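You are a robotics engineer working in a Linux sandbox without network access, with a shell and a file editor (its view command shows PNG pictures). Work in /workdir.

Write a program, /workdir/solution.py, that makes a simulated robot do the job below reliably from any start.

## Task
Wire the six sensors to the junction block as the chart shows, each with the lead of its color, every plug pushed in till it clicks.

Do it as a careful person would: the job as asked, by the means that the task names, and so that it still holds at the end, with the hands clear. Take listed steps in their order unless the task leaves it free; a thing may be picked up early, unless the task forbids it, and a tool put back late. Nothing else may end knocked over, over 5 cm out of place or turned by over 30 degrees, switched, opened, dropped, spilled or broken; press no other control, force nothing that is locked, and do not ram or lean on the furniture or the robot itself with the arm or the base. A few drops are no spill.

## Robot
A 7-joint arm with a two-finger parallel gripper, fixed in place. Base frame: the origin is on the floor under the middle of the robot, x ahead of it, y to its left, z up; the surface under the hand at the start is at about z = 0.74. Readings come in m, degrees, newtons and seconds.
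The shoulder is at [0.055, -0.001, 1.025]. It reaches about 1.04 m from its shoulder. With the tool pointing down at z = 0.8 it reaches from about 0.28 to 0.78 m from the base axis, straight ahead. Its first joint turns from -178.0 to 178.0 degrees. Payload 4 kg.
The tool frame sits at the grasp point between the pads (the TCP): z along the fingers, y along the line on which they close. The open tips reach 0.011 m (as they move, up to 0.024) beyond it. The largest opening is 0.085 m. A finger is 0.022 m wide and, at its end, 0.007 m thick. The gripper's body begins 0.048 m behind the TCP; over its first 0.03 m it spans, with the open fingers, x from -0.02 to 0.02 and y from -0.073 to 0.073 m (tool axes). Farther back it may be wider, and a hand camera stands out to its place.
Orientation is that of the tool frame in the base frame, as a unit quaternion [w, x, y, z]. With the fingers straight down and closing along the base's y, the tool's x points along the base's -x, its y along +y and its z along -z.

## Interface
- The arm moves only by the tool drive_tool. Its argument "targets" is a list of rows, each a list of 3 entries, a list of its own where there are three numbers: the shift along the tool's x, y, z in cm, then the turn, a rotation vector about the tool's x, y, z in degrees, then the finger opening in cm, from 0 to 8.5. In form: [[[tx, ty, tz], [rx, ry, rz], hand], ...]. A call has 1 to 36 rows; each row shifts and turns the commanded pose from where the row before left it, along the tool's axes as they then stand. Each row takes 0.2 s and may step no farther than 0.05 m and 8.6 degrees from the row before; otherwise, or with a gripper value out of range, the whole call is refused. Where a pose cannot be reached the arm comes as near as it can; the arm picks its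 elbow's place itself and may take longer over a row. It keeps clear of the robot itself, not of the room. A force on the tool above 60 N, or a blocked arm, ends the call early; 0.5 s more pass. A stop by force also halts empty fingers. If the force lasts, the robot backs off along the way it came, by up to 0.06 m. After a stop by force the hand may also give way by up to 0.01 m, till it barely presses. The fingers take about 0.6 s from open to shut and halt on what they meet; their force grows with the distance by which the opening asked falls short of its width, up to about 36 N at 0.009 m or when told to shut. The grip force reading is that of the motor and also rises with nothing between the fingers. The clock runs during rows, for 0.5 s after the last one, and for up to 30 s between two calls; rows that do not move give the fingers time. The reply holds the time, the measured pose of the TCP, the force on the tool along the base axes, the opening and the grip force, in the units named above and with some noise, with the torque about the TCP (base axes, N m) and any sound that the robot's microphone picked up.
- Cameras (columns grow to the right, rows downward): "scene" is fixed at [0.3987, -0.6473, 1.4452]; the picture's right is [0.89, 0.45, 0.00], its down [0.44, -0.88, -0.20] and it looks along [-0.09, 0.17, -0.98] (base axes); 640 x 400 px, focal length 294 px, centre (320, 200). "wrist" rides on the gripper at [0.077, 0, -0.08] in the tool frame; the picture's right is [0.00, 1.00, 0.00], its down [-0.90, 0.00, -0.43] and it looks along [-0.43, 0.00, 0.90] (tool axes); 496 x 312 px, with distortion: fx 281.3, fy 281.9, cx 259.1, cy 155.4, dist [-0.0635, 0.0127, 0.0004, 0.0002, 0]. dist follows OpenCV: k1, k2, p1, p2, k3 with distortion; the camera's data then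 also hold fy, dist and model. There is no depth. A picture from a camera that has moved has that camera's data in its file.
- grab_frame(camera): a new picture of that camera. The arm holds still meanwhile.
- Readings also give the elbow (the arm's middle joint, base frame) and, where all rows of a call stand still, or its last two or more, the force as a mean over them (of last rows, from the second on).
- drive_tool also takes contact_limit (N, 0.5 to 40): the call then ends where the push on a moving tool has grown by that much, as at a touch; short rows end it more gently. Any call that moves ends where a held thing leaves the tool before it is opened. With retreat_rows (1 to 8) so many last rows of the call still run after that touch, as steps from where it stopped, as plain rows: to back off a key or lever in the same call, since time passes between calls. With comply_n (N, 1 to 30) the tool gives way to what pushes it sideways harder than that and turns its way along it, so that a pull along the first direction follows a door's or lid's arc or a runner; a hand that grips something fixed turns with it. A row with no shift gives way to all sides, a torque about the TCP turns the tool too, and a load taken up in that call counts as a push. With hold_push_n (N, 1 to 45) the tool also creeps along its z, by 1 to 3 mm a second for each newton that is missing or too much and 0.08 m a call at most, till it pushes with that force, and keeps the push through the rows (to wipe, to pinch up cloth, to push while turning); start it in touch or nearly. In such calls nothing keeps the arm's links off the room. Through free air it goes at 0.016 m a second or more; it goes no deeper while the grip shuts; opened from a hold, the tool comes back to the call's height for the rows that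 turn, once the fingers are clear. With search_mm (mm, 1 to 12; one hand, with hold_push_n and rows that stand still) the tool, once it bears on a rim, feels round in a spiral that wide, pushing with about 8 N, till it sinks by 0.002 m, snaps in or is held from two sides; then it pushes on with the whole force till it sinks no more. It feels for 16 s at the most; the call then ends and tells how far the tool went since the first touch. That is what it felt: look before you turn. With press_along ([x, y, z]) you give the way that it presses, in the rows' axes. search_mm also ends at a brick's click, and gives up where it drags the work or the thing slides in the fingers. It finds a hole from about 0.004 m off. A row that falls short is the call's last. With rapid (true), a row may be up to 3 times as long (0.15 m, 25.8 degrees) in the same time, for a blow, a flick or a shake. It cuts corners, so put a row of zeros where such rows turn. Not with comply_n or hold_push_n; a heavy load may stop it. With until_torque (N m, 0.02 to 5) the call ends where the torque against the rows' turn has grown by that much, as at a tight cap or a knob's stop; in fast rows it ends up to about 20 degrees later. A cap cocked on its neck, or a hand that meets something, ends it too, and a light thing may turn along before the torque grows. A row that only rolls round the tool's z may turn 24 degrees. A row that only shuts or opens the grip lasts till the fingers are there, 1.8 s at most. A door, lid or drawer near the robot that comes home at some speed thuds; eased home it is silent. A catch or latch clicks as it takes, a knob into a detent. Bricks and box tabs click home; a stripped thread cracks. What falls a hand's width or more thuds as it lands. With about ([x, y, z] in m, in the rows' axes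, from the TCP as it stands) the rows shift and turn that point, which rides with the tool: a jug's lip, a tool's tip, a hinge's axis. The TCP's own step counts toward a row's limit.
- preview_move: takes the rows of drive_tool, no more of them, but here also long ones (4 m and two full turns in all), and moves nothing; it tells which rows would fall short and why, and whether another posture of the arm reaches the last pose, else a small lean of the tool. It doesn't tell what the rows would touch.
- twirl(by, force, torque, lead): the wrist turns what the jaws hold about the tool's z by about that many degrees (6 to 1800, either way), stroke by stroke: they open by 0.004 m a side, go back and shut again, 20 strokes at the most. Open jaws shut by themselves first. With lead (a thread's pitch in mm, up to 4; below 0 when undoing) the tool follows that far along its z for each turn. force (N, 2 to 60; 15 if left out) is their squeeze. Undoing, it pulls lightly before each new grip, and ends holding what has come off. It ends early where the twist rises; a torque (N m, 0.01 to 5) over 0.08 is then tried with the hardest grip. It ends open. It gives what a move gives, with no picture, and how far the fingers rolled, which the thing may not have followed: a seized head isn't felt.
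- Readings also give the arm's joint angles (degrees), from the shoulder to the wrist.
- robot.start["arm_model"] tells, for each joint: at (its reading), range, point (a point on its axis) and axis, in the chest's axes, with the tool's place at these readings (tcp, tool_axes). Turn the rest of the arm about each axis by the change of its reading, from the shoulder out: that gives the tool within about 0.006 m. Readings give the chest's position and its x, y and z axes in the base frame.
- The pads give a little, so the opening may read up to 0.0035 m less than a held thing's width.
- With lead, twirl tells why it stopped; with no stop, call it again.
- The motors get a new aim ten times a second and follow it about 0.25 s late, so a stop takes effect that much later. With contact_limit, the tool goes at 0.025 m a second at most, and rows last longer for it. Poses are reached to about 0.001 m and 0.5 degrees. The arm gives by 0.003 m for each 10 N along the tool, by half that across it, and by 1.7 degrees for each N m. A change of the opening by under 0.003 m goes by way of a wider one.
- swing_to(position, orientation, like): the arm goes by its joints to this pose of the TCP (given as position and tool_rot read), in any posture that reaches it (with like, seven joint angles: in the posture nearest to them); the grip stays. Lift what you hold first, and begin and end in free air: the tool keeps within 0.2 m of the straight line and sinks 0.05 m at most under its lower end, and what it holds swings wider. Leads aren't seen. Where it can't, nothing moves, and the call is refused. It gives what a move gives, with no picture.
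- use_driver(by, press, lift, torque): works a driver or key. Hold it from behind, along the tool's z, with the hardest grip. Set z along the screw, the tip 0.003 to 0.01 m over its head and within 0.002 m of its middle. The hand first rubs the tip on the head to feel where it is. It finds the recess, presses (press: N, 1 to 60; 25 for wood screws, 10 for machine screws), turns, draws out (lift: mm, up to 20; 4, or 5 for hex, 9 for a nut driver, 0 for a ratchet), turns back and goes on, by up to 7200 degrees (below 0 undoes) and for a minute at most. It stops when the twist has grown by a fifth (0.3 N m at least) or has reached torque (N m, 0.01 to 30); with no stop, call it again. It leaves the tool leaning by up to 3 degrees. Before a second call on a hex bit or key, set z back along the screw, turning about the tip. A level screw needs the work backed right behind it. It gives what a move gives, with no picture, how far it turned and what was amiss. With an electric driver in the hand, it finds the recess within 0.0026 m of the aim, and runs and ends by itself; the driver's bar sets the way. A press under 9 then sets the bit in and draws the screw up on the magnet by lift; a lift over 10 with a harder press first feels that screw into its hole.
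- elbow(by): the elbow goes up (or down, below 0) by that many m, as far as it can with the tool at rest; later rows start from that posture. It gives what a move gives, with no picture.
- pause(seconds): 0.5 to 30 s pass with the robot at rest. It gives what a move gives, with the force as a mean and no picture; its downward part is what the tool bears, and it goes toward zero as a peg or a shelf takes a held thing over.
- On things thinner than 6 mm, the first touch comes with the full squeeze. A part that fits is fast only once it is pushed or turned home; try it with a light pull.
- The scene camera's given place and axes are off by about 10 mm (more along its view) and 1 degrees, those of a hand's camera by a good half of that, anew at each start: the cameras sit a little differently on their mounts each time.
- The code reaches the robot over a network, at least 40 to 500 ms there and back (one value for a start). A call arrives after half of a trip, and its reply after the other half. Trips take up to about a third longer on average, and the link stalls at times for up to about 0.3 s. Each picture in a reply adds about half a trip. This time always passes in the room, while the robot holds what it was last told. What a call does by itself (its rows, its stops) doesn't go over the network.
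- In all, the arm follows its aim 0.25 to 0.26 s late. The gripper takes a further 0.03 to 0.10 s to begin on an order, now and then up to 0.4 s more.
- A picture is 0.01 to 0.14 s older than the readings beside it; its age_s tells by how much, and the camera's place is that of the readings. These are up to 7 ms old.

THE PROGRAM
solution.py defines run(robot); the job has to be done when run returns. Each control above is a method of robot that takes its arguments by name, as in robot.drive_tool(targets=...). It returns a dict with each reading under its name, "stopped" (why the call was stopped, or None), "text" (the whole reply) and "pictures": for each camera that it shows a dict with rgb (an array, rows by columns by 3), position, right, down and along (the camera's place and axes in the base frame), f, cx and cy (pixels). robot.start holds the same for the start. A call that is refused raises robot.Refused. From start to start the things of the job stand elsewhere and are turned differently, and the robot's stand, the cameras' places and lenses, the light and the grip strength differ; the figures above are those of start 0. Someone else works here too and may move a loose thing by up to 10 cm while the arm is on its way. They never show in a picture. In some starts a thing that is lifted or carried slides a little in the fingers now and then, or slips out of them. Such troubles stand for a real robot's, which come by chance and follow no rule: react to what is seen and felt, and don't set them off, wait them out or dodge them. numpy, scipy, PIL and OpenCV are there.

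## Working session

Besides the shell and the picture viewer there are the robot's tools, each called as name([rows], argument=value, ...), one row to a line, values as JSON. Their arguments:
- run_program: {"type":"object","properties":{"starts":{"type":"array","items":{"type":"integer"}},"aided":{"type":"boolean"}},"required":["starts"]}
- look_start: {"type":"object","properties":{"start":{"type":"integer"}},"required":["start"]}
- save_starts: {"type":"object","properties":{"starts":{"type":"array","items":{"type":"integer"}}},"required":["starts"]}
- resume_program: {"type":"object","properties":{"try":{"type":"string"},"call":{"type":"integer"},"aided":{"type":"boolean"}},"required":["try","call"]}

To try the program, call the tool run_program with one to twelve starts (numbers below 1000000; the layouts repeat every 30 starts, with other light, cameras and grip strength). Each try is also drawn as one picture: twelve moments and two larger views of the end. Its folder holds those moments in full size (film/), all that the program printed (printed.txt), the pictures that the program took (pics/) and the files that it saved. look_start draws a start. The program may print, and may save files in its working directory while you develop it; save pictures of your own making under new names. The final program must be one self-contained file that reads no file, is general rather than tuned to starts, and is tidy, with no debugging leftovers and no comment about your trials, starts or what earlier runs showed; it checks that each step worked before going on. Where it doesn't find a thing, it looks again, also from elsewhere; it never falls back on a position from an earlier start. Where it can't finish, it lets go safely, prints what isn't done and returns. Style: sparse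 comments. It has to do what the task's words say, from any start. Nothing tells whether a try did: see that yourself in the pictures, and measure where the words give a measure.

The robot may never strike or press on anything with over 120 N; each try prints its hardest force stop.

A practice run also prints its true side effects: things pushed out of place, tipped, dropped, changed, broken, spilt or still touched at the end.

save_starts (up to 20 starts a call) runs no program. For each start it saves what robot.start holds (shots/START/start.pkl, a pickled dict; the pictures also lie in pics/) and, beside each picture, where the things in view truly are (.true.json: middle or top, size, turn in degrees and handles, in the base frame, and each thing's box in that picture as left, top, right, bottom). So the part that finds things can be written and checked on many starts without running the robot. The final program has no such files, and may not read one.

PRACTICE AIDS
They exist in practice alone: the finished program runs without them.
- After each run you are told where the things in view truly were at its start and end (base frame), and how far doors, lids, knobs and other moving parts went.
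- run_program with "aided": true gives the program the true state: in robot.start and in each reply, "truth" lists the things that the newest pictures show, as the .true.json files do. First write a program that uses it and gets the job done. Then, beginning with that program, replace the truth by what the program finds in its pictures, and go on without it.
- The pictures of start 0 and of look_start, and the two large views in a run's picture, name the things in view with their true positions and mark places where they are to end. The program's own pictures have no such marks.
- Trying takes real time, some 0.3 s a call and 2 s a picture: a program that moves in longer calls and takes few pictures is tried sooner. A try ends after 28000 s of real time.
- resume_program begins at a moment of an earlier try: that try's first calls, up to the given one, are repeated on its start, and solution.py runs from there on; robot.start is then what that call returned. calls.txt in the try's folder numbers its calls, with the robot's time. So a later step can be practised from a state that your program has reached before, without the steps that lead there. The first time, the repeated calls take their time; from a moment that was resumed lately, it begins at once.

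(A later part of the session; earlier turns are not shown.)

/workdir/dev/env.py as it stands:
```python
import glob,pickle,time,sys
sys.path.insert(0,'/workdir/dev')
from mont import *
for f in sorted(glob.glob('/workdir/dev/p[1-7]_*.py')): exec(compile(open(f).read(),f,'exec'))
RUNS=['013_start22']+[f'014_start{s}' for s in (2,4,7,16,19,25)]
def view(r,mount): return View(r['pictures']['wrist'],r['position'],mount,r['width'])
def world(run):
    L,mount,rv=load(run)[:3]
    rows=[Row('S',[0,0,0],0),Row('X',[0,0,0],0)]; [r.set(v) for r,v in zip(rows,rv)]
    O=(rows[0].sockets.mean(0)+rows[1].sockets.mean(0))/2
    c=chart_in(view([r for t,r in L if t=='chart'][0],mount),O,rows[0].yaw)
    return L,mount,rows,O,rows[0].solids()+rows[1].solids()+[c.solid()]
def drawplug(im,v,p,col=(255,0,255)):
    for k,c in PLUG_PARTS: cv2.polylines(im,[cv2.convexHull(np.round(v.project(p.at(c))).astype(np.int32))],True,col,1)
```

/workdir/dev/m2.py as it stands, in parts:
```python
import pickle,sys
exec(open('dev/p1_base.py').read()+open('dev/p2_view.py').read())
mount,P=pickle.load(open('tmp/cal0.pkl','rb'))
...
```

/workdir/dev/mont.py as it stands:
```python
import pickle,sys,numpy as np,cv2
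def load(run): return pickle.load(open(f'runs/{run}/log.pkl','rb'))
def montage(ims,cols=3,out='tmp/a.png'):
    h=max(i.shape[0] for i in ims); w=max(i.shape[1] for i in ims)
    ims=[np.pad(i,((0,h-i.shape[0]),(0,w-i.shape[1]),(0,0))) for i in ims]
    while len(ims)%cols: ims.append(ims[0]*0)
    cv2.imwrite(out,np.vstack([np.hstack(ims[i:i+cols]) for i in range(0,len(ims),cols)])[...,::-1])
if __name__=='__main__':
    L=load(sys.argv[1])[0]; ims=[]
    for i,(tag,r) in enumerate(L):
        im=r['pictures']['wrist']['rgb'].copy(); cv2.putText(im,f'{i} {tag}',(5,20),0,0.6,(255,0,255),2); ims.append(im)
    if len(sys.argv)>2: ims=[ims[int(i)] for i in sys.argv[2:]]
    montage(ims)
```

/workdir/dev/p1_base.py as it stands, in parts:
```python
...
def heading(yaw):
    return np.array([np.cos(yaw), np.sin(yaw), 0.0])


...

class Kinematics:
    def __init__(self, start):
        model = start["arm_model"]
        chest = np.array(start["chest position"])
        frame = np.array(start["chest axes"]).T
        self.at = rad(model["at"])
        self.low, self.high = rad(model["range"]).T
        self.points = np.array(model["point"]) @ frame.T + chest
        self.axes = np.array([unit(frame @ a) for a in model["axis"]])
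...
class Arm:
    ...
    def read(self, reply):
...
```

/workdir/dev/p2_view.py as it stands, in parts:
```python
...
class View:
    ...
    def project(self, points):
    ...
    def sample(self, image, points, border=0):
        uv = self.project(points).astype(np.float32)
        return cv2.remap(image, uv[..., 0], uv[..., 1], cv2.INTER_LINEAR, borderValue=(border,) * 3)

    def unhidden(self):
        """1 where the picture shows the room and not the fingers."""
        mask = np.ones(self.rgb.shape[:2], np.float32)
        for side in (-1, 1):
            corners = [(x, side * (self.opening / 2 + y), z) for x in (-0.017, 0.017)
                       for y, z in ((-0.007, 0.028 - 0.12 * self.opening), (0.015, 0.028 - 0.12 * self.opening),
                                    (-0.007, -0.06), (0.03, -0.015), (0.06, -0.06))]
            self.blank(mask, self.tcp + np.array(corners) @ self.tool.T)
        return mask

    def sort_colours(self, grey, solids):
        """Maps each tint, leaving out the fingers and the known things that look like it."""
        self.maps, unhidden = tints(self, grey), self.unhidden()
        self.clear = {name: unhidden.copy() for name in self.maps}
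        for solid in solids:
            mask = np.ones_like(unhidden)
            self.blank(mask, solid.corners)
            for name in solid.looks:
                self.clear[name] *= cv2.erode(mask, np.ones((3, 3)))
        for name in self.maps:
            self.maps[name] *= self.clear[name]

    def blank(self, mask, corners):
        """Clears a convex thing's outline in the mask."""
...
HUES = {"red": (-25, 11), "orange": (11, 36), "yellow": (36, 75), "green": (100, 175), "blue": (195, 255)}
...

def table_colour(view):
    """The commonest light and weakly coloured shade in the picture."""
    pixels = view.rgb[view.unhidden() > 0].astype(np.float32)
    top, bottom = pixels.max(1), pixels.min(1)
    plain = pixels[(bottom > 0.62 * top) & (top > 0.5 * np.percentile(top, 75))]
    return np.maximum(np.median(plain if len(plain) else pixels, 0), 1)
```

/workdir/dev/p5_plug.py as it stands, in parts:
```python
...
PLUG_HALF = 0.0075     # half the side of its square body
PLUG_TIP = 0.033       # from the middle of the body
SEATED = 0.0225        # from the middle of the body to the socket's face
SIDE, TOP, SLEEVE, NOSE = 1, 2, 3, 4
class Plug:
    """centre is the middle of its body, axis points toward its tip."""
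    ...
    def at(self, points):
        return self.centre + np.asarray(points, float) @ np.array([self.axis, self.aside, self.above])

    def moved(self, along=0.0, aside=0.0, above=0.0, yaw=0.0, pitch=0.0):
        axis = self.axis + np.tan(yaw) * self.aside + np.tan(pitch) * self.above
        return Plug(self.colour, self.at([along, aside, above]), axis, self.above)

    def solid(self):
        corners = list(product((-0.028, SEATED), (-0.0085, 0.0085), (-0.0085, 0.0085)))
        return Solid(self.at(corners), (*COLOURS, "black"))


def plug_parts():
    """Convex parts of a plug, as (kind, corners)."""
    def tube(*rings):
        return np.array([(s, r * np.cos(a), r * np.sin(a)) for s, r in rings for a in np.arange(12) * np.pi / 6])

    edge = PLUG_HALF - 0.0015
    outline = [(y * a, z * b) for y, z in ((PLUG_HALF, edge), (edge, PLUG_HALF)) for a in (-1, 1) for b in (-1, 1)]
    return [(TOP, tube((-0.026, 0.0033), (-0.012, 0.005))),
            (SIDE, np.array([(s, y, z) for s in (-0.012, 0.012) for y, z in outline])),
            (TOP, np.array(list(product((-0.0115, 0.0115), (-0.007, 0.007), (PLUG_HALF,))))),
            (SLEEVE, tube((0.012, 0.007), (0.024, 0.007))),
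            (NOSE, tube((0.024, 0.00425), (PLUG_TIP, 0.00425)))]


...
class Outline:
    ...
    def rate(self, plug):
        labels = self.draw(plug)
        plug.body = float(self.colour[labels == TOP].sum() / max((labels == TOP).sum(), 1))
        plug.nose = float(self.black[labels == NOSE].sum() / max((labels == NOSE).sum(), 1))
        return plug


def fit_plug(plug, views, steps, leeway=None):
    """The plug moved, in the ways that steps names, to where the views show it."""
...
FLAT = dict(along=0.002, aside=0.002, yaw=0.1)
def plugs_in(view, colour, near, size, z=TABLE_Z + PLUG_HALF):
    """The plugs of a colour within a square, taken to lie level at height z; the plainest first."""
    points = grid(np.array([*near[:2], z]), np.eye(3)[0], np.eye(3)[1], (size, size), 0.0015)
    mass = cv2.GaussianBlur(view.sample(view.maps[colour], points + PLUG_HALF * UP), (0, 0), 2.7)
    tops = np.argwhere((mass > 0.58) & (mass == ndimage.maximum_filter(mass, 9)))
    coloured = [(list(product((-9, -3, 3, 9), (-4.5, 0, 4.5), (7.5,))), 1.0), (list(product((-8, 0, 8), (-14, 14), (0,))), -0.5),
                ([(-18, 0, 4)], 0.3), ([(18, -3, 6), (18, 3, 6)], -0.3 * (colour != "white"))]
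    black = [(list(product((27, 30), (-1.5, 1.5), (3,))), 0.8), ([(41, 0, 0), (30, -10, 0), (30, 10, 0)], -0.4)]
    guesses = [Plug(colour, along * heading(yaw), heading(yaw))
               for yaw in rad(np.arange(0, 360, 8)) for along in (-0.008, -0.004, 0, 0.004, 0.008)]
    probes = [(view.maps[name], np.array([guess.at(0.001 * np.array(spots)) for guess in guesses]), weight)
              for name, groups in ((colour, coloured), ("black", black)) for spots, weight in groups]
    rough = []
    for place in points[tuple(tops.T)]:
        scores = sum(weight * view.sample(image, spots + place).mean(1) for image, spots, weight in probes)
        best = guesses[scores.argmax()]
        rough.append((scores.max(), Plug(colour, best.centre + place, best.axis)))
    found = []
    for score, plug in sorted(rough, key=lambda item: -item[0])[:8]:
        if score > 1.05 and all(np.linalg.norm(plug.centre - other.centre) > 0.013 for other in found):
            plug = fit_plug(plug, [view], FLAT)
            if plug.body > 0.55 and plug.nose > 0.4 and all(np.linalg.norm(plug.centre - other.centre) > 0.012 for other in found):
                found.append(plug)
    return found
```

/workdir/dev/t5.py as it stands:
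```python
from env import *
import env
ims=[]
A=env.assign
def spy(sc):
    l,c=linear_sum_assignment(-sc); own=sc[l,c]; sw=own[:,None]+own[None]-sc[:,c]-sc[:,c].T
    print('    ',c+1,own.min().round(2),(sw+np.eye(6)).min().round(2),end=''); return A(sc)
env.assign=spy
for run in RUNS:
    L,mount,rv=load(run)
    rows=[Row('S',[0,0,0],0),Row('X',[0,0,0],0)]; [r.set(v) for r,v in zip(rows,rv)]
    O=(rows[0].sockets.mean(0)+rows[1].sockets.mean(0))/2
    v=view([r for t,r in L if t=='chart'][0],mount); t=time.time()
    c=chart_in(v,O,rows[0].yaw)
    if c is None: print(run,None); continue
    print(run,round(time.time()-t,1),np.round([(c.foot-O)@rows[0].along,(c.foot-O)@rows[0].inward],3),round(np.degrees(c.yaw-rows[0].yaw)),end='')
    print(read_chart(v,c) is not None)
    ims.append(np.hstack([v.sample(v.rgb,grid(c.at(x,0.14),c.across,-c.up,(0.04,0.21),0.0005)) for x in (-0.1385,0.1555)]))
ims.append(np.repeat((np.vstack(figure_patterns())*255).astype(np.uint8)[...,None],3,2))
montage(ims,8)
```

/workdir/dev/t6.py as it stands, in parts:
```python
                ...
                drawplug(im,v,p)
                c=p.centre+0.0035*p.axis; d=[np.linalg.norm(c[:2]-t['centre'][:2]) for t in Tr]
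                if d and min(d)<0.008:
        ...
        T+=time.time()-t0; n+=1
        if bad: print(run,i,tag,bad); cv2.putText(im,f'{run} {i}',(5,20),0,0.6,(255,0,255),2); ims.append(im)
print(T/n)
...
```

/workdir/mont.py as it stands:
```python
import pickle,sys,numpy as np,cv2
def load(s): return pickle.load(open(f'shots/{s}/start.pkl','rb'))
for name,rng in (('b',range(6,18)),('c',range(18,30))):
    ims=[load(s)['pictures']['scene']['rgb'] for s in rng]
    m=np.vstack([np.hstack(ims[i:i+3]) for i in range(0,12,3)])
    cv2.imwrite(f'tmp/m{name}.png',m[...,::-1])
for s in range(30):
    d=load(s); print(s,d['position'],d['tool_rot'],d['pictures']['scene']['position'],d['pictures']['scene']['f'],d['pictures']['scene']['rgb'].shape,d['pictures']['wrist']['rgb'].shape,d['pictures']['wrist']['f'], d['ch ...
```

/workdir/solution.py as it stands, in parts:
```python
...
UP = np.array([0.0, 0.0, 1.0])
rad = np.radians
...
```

View /workdir/tmp/a.png

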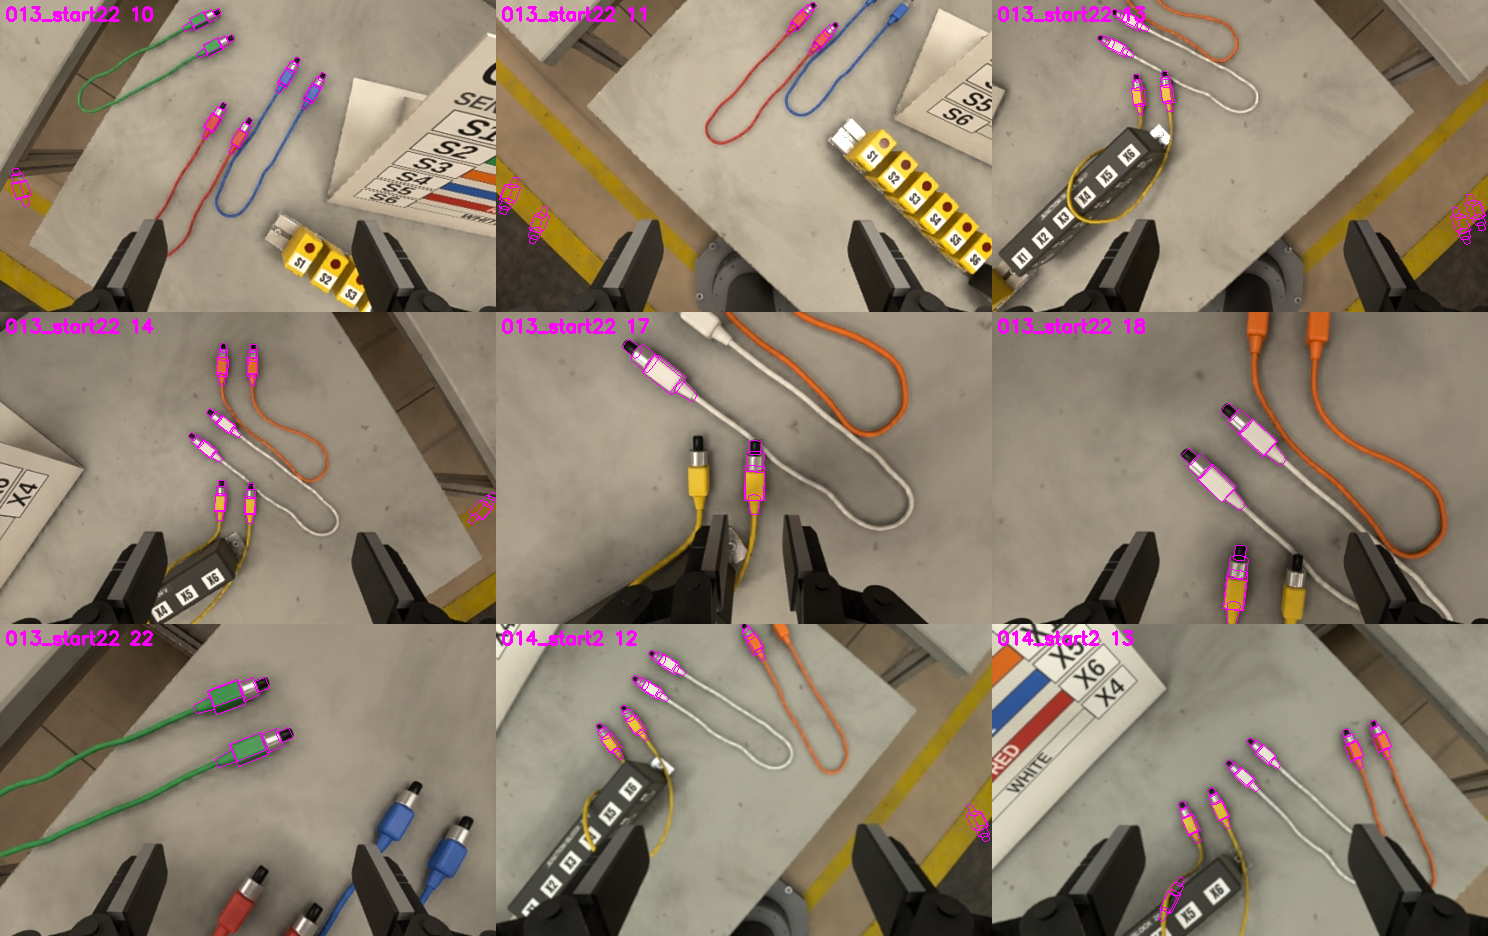

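```bash
cd /workdir && cat > dev/t7.py <<'E'
from env import *
ims=[]
for run,i in (('013_start22',17),('013_start22',19),('014_start7',16)):
    L,mount,rows,O,solids=world(run); r=L[i][1]
    v=view(r,mount); v.sort_colours(table_colour(v),solids)
    T=[t for t in r['truth'] if t['name'].endswith('plug')]
    t=min(T,key=lambda t:np.linalg.norm(v.project(t['centre'])-[235,170]))
    d=heading(rad(t['yaw']+90)); p=Plug(t['name'][:-5],np.r_[t['centre'][:2],0.7475]-0.0035*d,d)
    q=fit_plug(p,[v],FLAT); print(run,t['name'],((q.centre-p.centre)@np.array([p.axis,p.aside]).T).round(4),q.body,q.nose,len(plugs_in(v,p.colour,p.centre,0.05)))
    c=v.project(q.centre); Z=5; M=np.array([[1/Z,0,c[0]-25],[0,1/Z,c[1]-62]])
    cut=lambda im:cv2.warpAffine(im,M,(250,600),flags=cv2.INTER_CUBIC|cv2.WARP_INVERSE_MAP)
    im=cut(v.rgb); mp=cut((np.dstack([v.maps[p.colour],v.maps['black'],0*v.maps['black']])*255).astype(np.uint8))
    for k,cc in PLUG_PARTS:
        for I in (im,mp): cv2.polylines(I,[cv2.convexHull(np.round((v.project(q.at(cc))-M[:,2])*Z).astype(np.int32))],True,(0,255,255),1)
    ims+=[im,mp]
montage(ims,6)
E
python3 dev/t7.py
```

```text
013_start22 yellow plug [-0.0018 -0.0001] 0.9838604124822778 0.90237060546875 1
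013_start22 yellow plug [0. 0.] 0.0 0.0 0
014_start7 orange plug [-0.0017 -0.0002] 0.9864080486341658 0.8782741220752198 1
```

View /workdir/tmp/a.png

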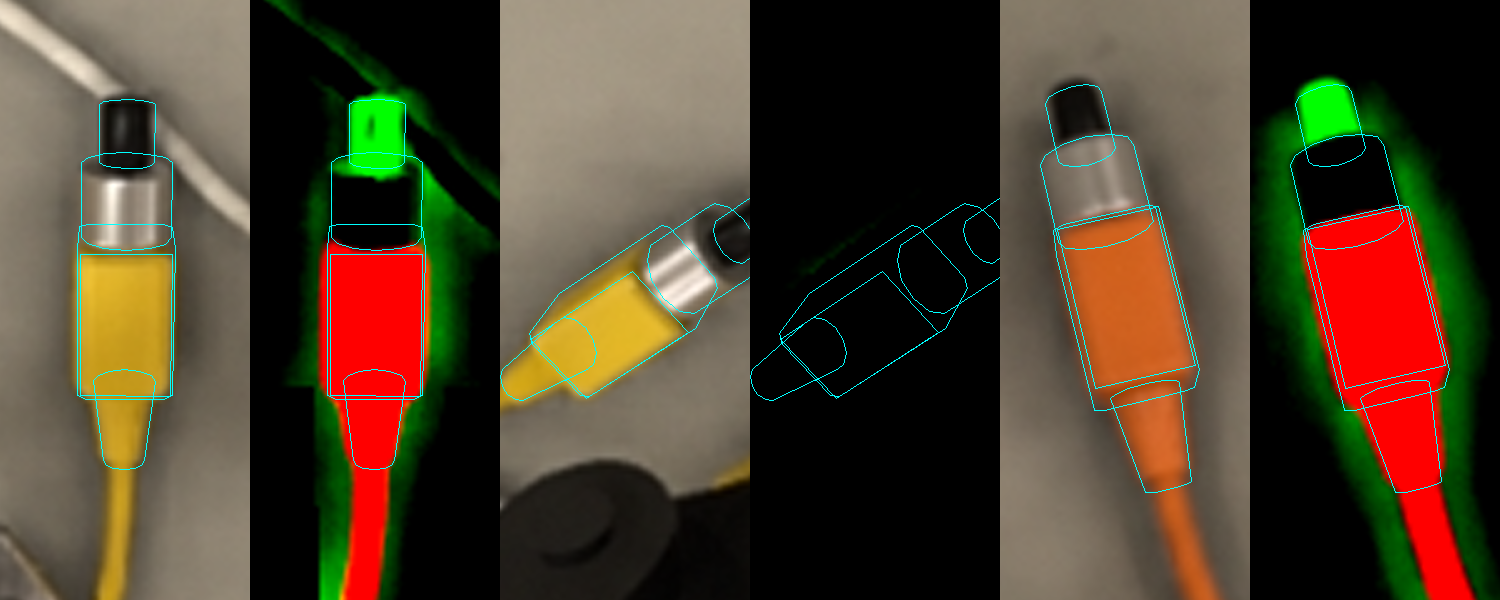

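```bash
cd /workdir && python3 - <<'E'
s=open('dev/p2_view.py').read()
old=s[s.index("    def unhidden"):s.index("    def sort_colours")]
s=s.replace(old,'''    def unhidden(self):
        """1 where the picture shows the room and not the fingers."""
        mask = np.ones(self.rgb.shape[:2], np.float32)
        for side, sections in product((-1, 1), (slice(0, 3), slice(2, 5))):
            self.blank(mask, self.tcp + finger(self.opening, side)[sections].reshape(-1, 3) @ self.tool.T)
        return cv2.erode(mask, np.ones((7, 7)))

''')
old=s[s.index("HUES ="):s.index("def table_colour")]
s=s.replace(old,'''HUES = {"red": (-25, 11, 0.77), "orange": (11, 36, 1.1), "yellow": (36, 75, 1.0),
        "green": (100, 175, 0.58), "blue": (195, 255, 0.84)}   # from, to (degrees), usual chroma
COLOURS = (*HUES, "white")


def ramp(x, low, high):
    return np.clip((x - low) / (high - low), 0, 1)


def tints(view, grey):
    """For each colour, and for black, how much each pixel looks like it beside the given grey."""
    image = view.rgb.astype(np.float32) / grey.astype(np.float32)
    top, bottom = image.max(2), image.min(2)
    hue = (cv2.cvtColor(image / 8, cv2.COLOR_RGB2HSV)[..., 0] + 60) % 360 - 60
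    vivid = ramp((top - bottom) / np.maximum(top, 0.5), 0.15, 0.4)
    maps = {name: vivid * ramp(top - bottom, 0.15 * chroma, 0.7 * chroma) * ramp(hue, low - 3, low + 3) * ramp(hue, high + 3, high - 3)
            for name, (low, high, chroma) in HUES.items()}
    plain = np.where((vivid > 0.3) | (top < 0.6), 1.0, bottom)
    around = cv2.medianBlur(np.clip(100 * plain, 80, 255).astype(np.uint8), 61) / np.float32(100)
    maps["white"] = ramp(bottom / around, 1.05, 1.35) * (1 - vivid)
    maps["black"] = ramp(top / np.minimum(around, 1), 0.75, 0.25)
    return maps


''')
open('dev/p2_view.py','w').write(s)

s=open('dev/p1_base.py').read()
s=s.replace('''class Kinematics:''','''FINGER_TIP = 0.0243   # beyond the TCP, when nearly shut


def finger(opening, side):
    """Four corners at each of five cross-sections of a finger, from its tip back, in tool axes."""
    gap, back = opening / 2, 0.0133 * (opening / 0.085) ** 3
    sections = [(0.011, gap, gap + 0.0075, FINGER_TIP - back), (0.012, gap, gap + 0.013, 0.013 - back),
                (0.014, gap, gap + 0.016, -0.005 - back), (0.02, gap - 0.005, gap + 0.033, -0.027 - back),
                (0.02, 0.0, 0.066 + 0.15 * gap, -0.068 - back)]
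    return np.array([[(a * x, side * y, z) for a in (-1, 1) for y in (inner, outer)] for x, inner, outer, z in sections])


class Kinematics:''')
open('dev/p1_base.py','w').write(s)

s=open('dev/p5_plug.py').read()
s=s.replace("PLUG_TIP = 0.033 ","PLUG_TIP = 0.034 ").replace("SEATED = 0.0225 ","SEATED = 0.0235 ")
s=s.replace("for s in (-0.012, 0.012) for y, z","for s in (-0.012, 0.0122) for y, z").replace("tube((0.012, 0.007), (0.024, 0.007))","tube((0.0122, 0.007), (0.0242, 0.007))").replace("tube((0.024, 0.00425)","tube((0.0242, 0.00425)")
s=s.replace('''        plug.body = float(self.colour[labels == TOP].sum() / max((labels == TOP).sum(), 1))
        plug.nose = float(self.black[labels == NOSE].sum() / max((labels == NOSE).sum(), 1))
''','''        plug.body, sleeve, plug.nose = (float(image[labels == kind].sum() / max((labels == kind).sum(), 1)) for image, kind
                                        in ((self.colour, TOP), (self.colour, SLEEVE), (self.black, NOSE)))
        if plug.colour != "white":
            plug.body -= max(0.0, 1.5 * sleeve - 0.3)
''')
open('dev/p5_plug.py','w').write(s)
E
sed -i 's/c=p.centre+0.0035\*p.axis/c=p.centre+0.0045*p.axis/; s/        if bad: print/        im[un==0]=im[un==0]\/\/2+np.array([0,60,60],np.uint8)\n        if bad: print/' dev/t6.py; python3 dev/t6.py; python3 dev/t5.py | cut -c1-150
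```

```text
013_start22 11 side [('false', 'yellow', 0.78, 0.87), ('false', 'yellow', 0.84, 0.87), ('false', 'yellow', 0.84, 0.87)]
013_start22 13 side [('false', 'yellow', 0.85, 0.87), ('false', 'yellow', 0.81, 0.88), ('false', 'yellow', 0.74, 0.84)]
013_start22 18 close [('miss', 'yellow')]
013_start22 19 pre [('miss', 'yellow')]
013_start22 22 close [('miss', 'red'), ('miss', 'blue'), ('miss', 'blue')]
014_start2 9 side [('false', 'yellow', 0.9, 0.61)]
014_start2 10 side [('false', 'yellow', 0.82, 0.76)]
014_start2 12 side [('false', 'yellow', 0.76, 0.46), ('false', 'yellow', 0.84, 0.76), ('false', 'yellow', 0.88, 0.74)]
014_start4 10 side [('false', 'yellow', 0.73, 0.73), ('false', 'yellow', 0.87, 0.5)]
014_start4 11 side [('false', 'yellow', 0.73, 0.77), ('false', 'yellow', 0.84, 0.78), ('false', 'yellow', 0.92, 0.81), ('false', 'yellow', 0.83, 0.76)]
014_start4 13 side [('false', 'yellow', 0.89, 0.75), ('false', 'yellow', 0.72, 0.77)]
014_start7 9 side [('false', 'yellow', 0.86, 0.64)]
014_start7 10 side [('false', 'yellow', 0.84, 0.85), ('false', 'yellow', 0.82, 0.76), ('false', 'yellow', 0.84, 0.85), ('false', 'yellow', 0.73, 0.74)]
014_start7 12 side [('false', 'yellow', 0.73, 0.84), ('false', 'yellow', 0.79, 0.76), ('false', 'yellow', 0.8, 0.78)]
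014_start7 19 close [('false', 'yellow', 0.72, 0.5)]
014_start16 10 side [('false', 'yellow', 0.74, 0.7), ('false', 'yellow', 0.71, 0.74), ('false', 'yellow', 0.82, 0.67)]
014_start16 12 side [('false', 'yellow', 0.75, 0.78)]
014_start16 14 close [('miss', 'white')]
014_start16 16 pre [('miss', 'yellow')]
014_start19 9 side [('false', 'yellow', 0.9, 0.78)]
014_start19 10 side [('false', 'yellow', 0.76, 0.72), ('false', 'yellow', 0.63, 0.81)]
014_start19 12 side [('false', 'yellow', 0.75, 0.71), ('false', 'yellow', 0.84, 0.73)]
014_start19 17 pre [('miss', 'red')]
014_start25 9 side [('false', 'yellow', 0.87, 0.66)]
014_start25 10 side [('false', 'yellow', 0.87, 0.85), ('false', 'yellow', 0.76, 0.82)]
014_start25 12 side [('false', 'yellow', 0.88, 0.65), ('false', 'yellow', 0.78, 0.71)]
0.8895327008288839
('side', False) 125 mean [-1.15 -0.02 -0.22  0.86  0.7 ] sd [0.61 0.61 0.86 0.06 0.08] max [2.7 2.  3.7] [0.61 0.43]
('side', True) 9 mean [-0.42  0.37  0.25  0.77  0.66] sd [0.42 0.62 2.08 0.07 0.06] max [0.9 1.6 5.8] [0.66 0.52]
('close', False) 60 mean [-0.94 -0.09 -0.49  0.89  0.81] sd [0.39 0.45 0.87 0.04 0.06] max [1.9 1.2 4.4] [0.74 0.67]
('close', True) 8 mean [-0.87  0.19 -0.24  0.85  0.79] sd [0.28 0.38 0.78 0.03 0.13] max [1.5 0.6 1.5] [0.8  0.46]
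('pre', False) 25 mean [-0.8  -0.16 -0.45  0.87  0.85] sd [0.24 0.48 1.16 0.08 0.05] max [1.3 1.2 4.5] [0.61 0.73]
('pre', True) 6 mean [-0.89 -0.19 -1.1   0.73  0.87] sd [0.15 0.35 0.72 0.09 0.04] max [1.1 0.7 2.5] [0.62 0.79]
013_start22 3.2 [-0.046  0.171] 20     [3 4 2 5 1 6] 1.0 1.0     [1 2 3 4 5 6] 0.87 0.24     [2 3 1 5 6 4] 0.87 0.29True
014_start2 3.4 [0.15  0.255] 9     [3 4 2 5 1 6] 1.0 1.0     [1 2 3 4 5 6] 0.87 0.26     [2 3 1 5 6 4] 0.91 0.25True
014_start4 1.9 [0.031 0.239] -17     [3 4 2 5 1 6] 1.0 1.0     [1 2 3 4 5 6] 0.9 0.31     [2 3 1 5 6 4] 0.89 0.28True
014_start7 2.0 [0.054 0.168] 4     [3 4 2 5 1 6] 1.0 1.0     [1 2 3 4 5 6] 0.87 0.28     [2 3 1 5 6 4] 0.88 0.33True
014_start16 2.4 [-0.021  0.088] 1     [3 4 2 5 1 6] 1.0 1.0     [1 2 3 4 5 6] 0.91 0.27     [2 3 1 5 6 4] 0.88 0.27True
014_start19 2.0 [-0.048  0.096] -9     [3 4 2 5 1 6] 1.0 1.0     [1 2 3 4 5 6] 0.9 0.32     [2 3 1 5 6 4] 0.87 0.26True
014_start25 1.9 [0.055 0.163] -5     [3 4 2 5 1 6] 1.0 1.0     [1 2 3 4 5 6] 0.86 0.27     [2 3 1 5 6 4] 0.84 0.26True
```

```bash
cd /workdir && python3 - <<'E'
s=open('dev/p2_view.py').read()
s=s.replace('''    vivid = ramp((top - bottom) / np.maximum(top, 0.5), 0.15, 0.4)
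''','''    saturation = (top - bottom) / np.maximum(top, 0.5)
    vivid = ramp(saturation, 0.15, 0.4)
''')
s=s.replace('''    return maps
''','''    maps["table"] = ramp(saturation, 0.2, 0.1) * ramp(top, 0.4, 0.55) * (1 - maps["white"])
    return maps
''',1)
s=s.replace('''"""For each colour, and for black, how much''','''"""For each colour, black and bare table, how much''')
s=s.replace("for name in solid.looks:",'for name in (*solid.looks, "table"):')
open('dev/p2_view.py','w').write(s)
s=open('dev/p5_plug.py').read()
s=s.replace("PLUG_TIP = 0.034 ","PLUG_TIP = 0.035 ").replace("SEATED = 0.0235 ","SEATED = 0.0244 ").replace("0.0242","0.025")
s=s.replace('''        if score > 1.05 and all(''','''        ring = plug.at([[(s, t, 0) for s in np.linspace(-0.02, 0.045, 12) for t in (-0.022, -0.015, 0.015, 0.022)]])
        on_table = view.sample(view.maps["table"], ring).sum() > 0.3 * view.sample(view.clear["table"], ring).sum()
        if score > 1.05 and on_table and all(''')
s=s.replace("[:8]:","[:20]:")
open('dev/p5_plug.py','w').write(s)
E
sed -i 's/c=p.centre+0.0045\*p.axis/c=p.centre+0.0055*p.axis/' dev/t6.py; python3 dev/t6.py
```

```text
013_start22 18 close [('miss', 'yellow')]
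013_start22 19 pre [('miss', 'yellow')]
013_start22 22 close [('miss', 'red'), ('miss', 'blue'), ('miss', 'blue')]
014_start16 14 close [('miss', 'white')]
014_start16 16 pre [('miss', 'yellow')]
014_start19 17 pre [('miss', 'red')]
0.5649652895720109
('side', False) 125 mean [-0.56 -0.02 -0.18  0.85  0.69] sd [0.65 0.6  0.78 0.06 0.08] max [2.4 1.9 3.4] [0.59 0.41]
('side', True) 9 mean [-0.21  0.39  0.3   0.75  0.65] sd [0.39 0.64 2.05 0.07 0.06] max [0.8 1.5 5.6] [0.65 0.53]
('close', False) 60 mean [-0.35 -0.07 -0.47  0.88  0.79] sd [0.4  0.45 0.82 0.05 0.06] max [1.4 1.2 4.1] [0.71 0.63]
('close', True) 8 mean [-0.48  0.25 -0.43  0.82  0.78] sd [0.48 0.41 0.83 0.04 0.15] max [1.3 0.7 2.1] [0.79 0.41]
('pre', False) 25 mean [-0.22 -0.17 -0.41  0.85  0.83] sd [0.27 0.48 1.14 0.08 0.06] max [0.7 1.1 4.4] [0.57 0.69]
('pre', True) 6 mean [-0.75 -0.22 -0.79  0.69  0.86] sd [0.21 0.34 0.63 0.1  0.04] max [1.  0.8 1.7] [0.56 0.79]
```

View /workdir/tmp/a.png

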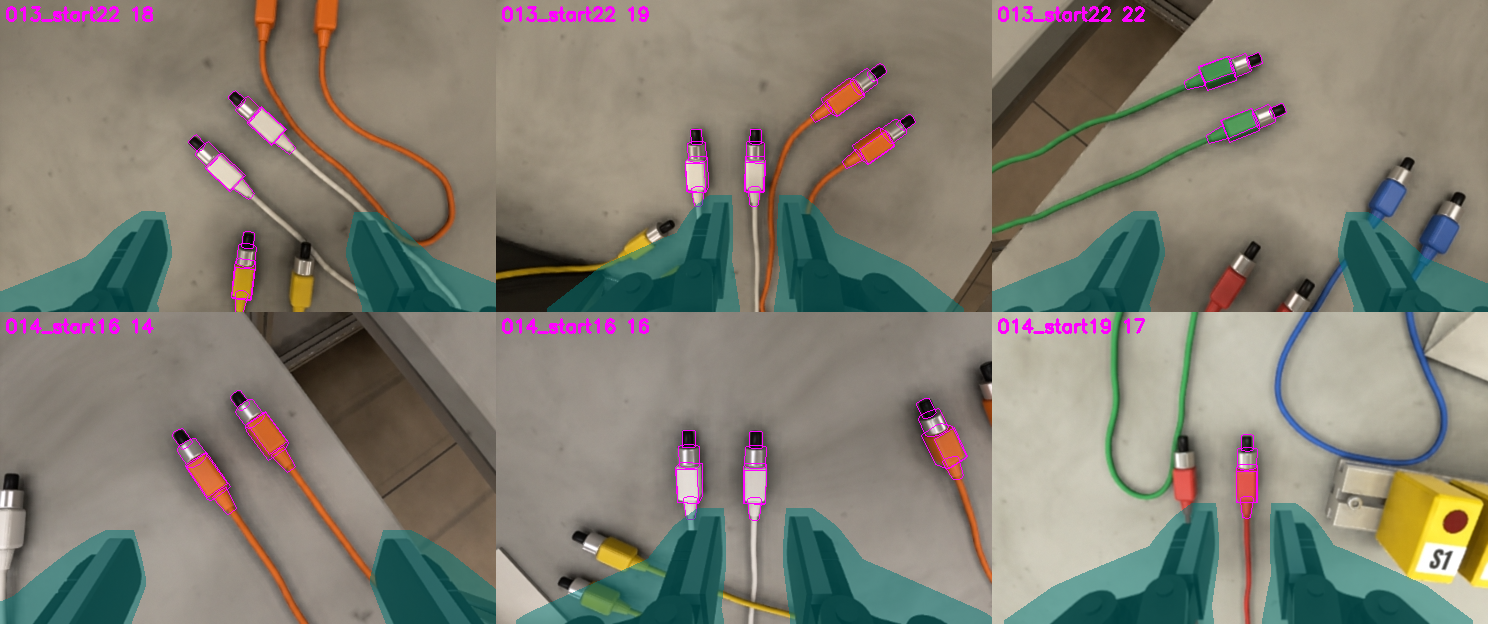

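```bash
cd /workdir && cat > dev/t7.py <<'E'
from env import *
for run,i,col in (('013_start22',22,'blue'),('013_start22',18,'yellow'),('014_start19',17,'red'),('014_start16',16,'white')):
    L,mount,rows,O,solids=world(run); r=L[i][1]
    v=view(r,mount); g=table_colour(v); v.sort_colours(g,solids)
    for t in [t for t in r['truth'] if t['name']==col+' plug']:
        d=heading(rad(t['yaw']+90)); p=Plug(col,np.r_[t['centre'][:2],0.7475]-0.0055*d,d)
        q=fit_plug(p,[v],FLAT); P=p.at([[(0,0,0.0075),(0,0.02,-0.007),(0,-0.02,-0.007)]])
        print(run,col,g,round(q.body,2),round(q.nose,2),v.sample(v.rgb,P).tolist(),v.sample(v.maps[col],P).round(2),v.sample(v.maps['table'],P).round(2),len(plugs_in(v,col,p.centre,0.03)))
E
python3 dev/t7.py
```

```text
013_start22 blue [149. 139. 121.] 0.27 0.79 [[[85, 110, 165], [152, 142, 126], [129, 121, 108]]] [[1. 0. 0.]] [[0. 1. 1.]] 0
013_start22 blue [149. 139. 121.] 0.47 0.83 [[[66, 94, 152], [133, 124, 111], [124, 116, 102]]] [[1. 0. 0.]] [[0. 1. 1.]] 0
013_start22 yellow [140. 130. 113.] 0.82 0.87 [[[190, 148, 24], [121, 113, 99], [102, 94, 80]]] [[1. 0. 0.]] [[0. 1. 1.]] 1
013_start22 yellow [140. 130. 113.] 0.26 0.9 [[[184, 144, 32], [101, 93, 79], [104, 96, 82]]] [[1. 0. 0.]] [[0. 1. 1.]] 0
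014_start19 red [188. 184. 167.] 0.27 0.88 [[[229, 95, 84], [170, 168, 154], [163, 158, 144]]] [[1. 0. 0.]] [[0. 1. 1.]] 0
014_start19 red [188. 184. 167.] 0.82 0.79 [[[224, 85, 75], [165, 160, 146], [165, 161, 145]]] [[1. 0. 0.]] [[0. 1. 1.]] 1
014_start16 white [143. 135. 127.] 0.56 0.92 [[[228, 222, 215], [131, 125, 117], [126, 119, 112]]] [[1. 0. 0.]] [[0. 1. 1.]] 1
014_start16 white [143. 135. 127.] 0.79 0.87 [[[212, 204, 197], [125, 120, 111], [124, 119, 111]]] [[1. 0. 0.]] [[0. 1. 1.]] 1
```

```bash
cd /workdir && sed -i 's/product((-0.0115, 0.0115), (-0.007, 0.007), (PLUG_HALF,))/product((-0.012, 0.0122), (-0.007, 0.007), (PLUG_HALF,))/' dev/p5_plug.py && python3 dev/t6.py
```

```text
013_start22 19 pre [('miss', 'yellow')]
014_start16 14 close [('miss', 'white')]
0.623618785885797
('side', False) 125 mean [-0.57 -0.02 -0.17  0.9   0.69] sd [0.63 0.61 0.79 0.03 0.08] max [2.4 2.  3.9] [0.81 0.42]
('side', True) 9 mean [-0.36  0.45 -0.3   0.87  0.67] sd [0.48 0.49 0.61 0.03 0.05] max [1.2 1.2 1.3] [0.81 0.61]
('close', False) 64 mean [-0.38 -0.1  -0.39  0.92  0.79] sd [0.4  0.42 0.81 0.04 0.06] max [1.4 1.  4. ] [0.76 0.63]
('close', True) 8 mean [-0.66  0.22 -0.17  0.89  0.78] sd [0.32 0.37 0.78 0.04 0.14] max [1.1 0.7 1.5] [0.78 0.43]
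('pre', False) 27 mean [-0.2  -0.17 -0.65  0.92  0.83] sd [0.34 0.46 1.32 0.05 0.05] max [0.9 1.1 4.5] [0.69 0.69]
('pre', True) 6 mean [-0.61 -0.23 -0.86  0.88  0.86] sd [0.23 0.34 0.62 0.03 0.04] max [0.9 0.7 1.6] [0.82 0.77]
```

```bash
cd /workdir && sed -i 's/plug.body > 0.55 and plug.nose > 0.4/plug.body > 0.55 and plug.nose > 0.3/' dev/p5_plug.py && cat > dev/t7.py <<'E'
from env import *
E=[]
for run in RUNS:
    L,mount,rows,O,solids=world(run)
    for i,(tag,r) in enumerate(L):
        if tag!='pre': continue
        V=[view(L[k][1],mount) for k in (i-1,i)]
        for v in V: v.sort_colours(table_colour(v),solids)
        t=min([t for t in r['truth'] if t['name'].endswith('plug')],key=lambda t:np.linalg.norm(V[1].project(t['centre'])-[259,170]))
        d=heading(rad(t['yaw']+90)); p=Plug(t['name'][:-5],np.r_[t['centre'][:2],0.7475]-0.0055*d,d)
        t0=time.time()
        q=fit_plug(p.moved(0.002,0.001,0.003,0.05,0.05),V,dict(FLAT,above=0.002,pitch=0.1))
        e=1000*(q.centre-p.centre)@np.array([p.axis,p.aside,UP]).T
        print(run,p.colour,t['centre'][2],t['tilt'],e.round(1),np.degrees(np.arcsin(q.axis[2])).round(1),round(q.body,2),round(q.nose,2),round(time.time()-t0,1))
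E
python3 dev/t7.py
```

```text
013_start22 yellow 0.748 91 [-0.6  0.2  0.3] -1.5 0.95 0.82 0.2
013_start22 orange 0.747 90 [-0.4  0.2  1.2] -1.4 0.94 0.84 0.2
013_start22 red 0.747 90 [-0.4 -0.4 -1.1] 1.2 0.95 0.79 0.2
014_start2 red 0.747 90 [1.1 0.1 0.6] 9.7 0.96 0.67 0.2
014_start4 red 0.747 90 [ 1.1  0.8 -1.9] 9.6 0.97 0.86 0.2
014_start7 orange 0.747 90 [ 0.3 -0.5 -1.7] -1.7 0.97 0.81 0.3
014_start7 red 0.747 90 [-0.6 -0.1  1.5] -2.8 0.95 0.84 0.3
014_start16 white 0.747 90 [-0.8 -0.3 -2.6] 2.7 0.95 0.86 0.2
014_start16 red 0.747 90 [-0.5  0.1 -1.8] -2.4 0.95 0.82 0.3
014_start19 red 0.747 90 [-0.6  0.2 -2.8] -0.1 0.95 0.78 0.7
```

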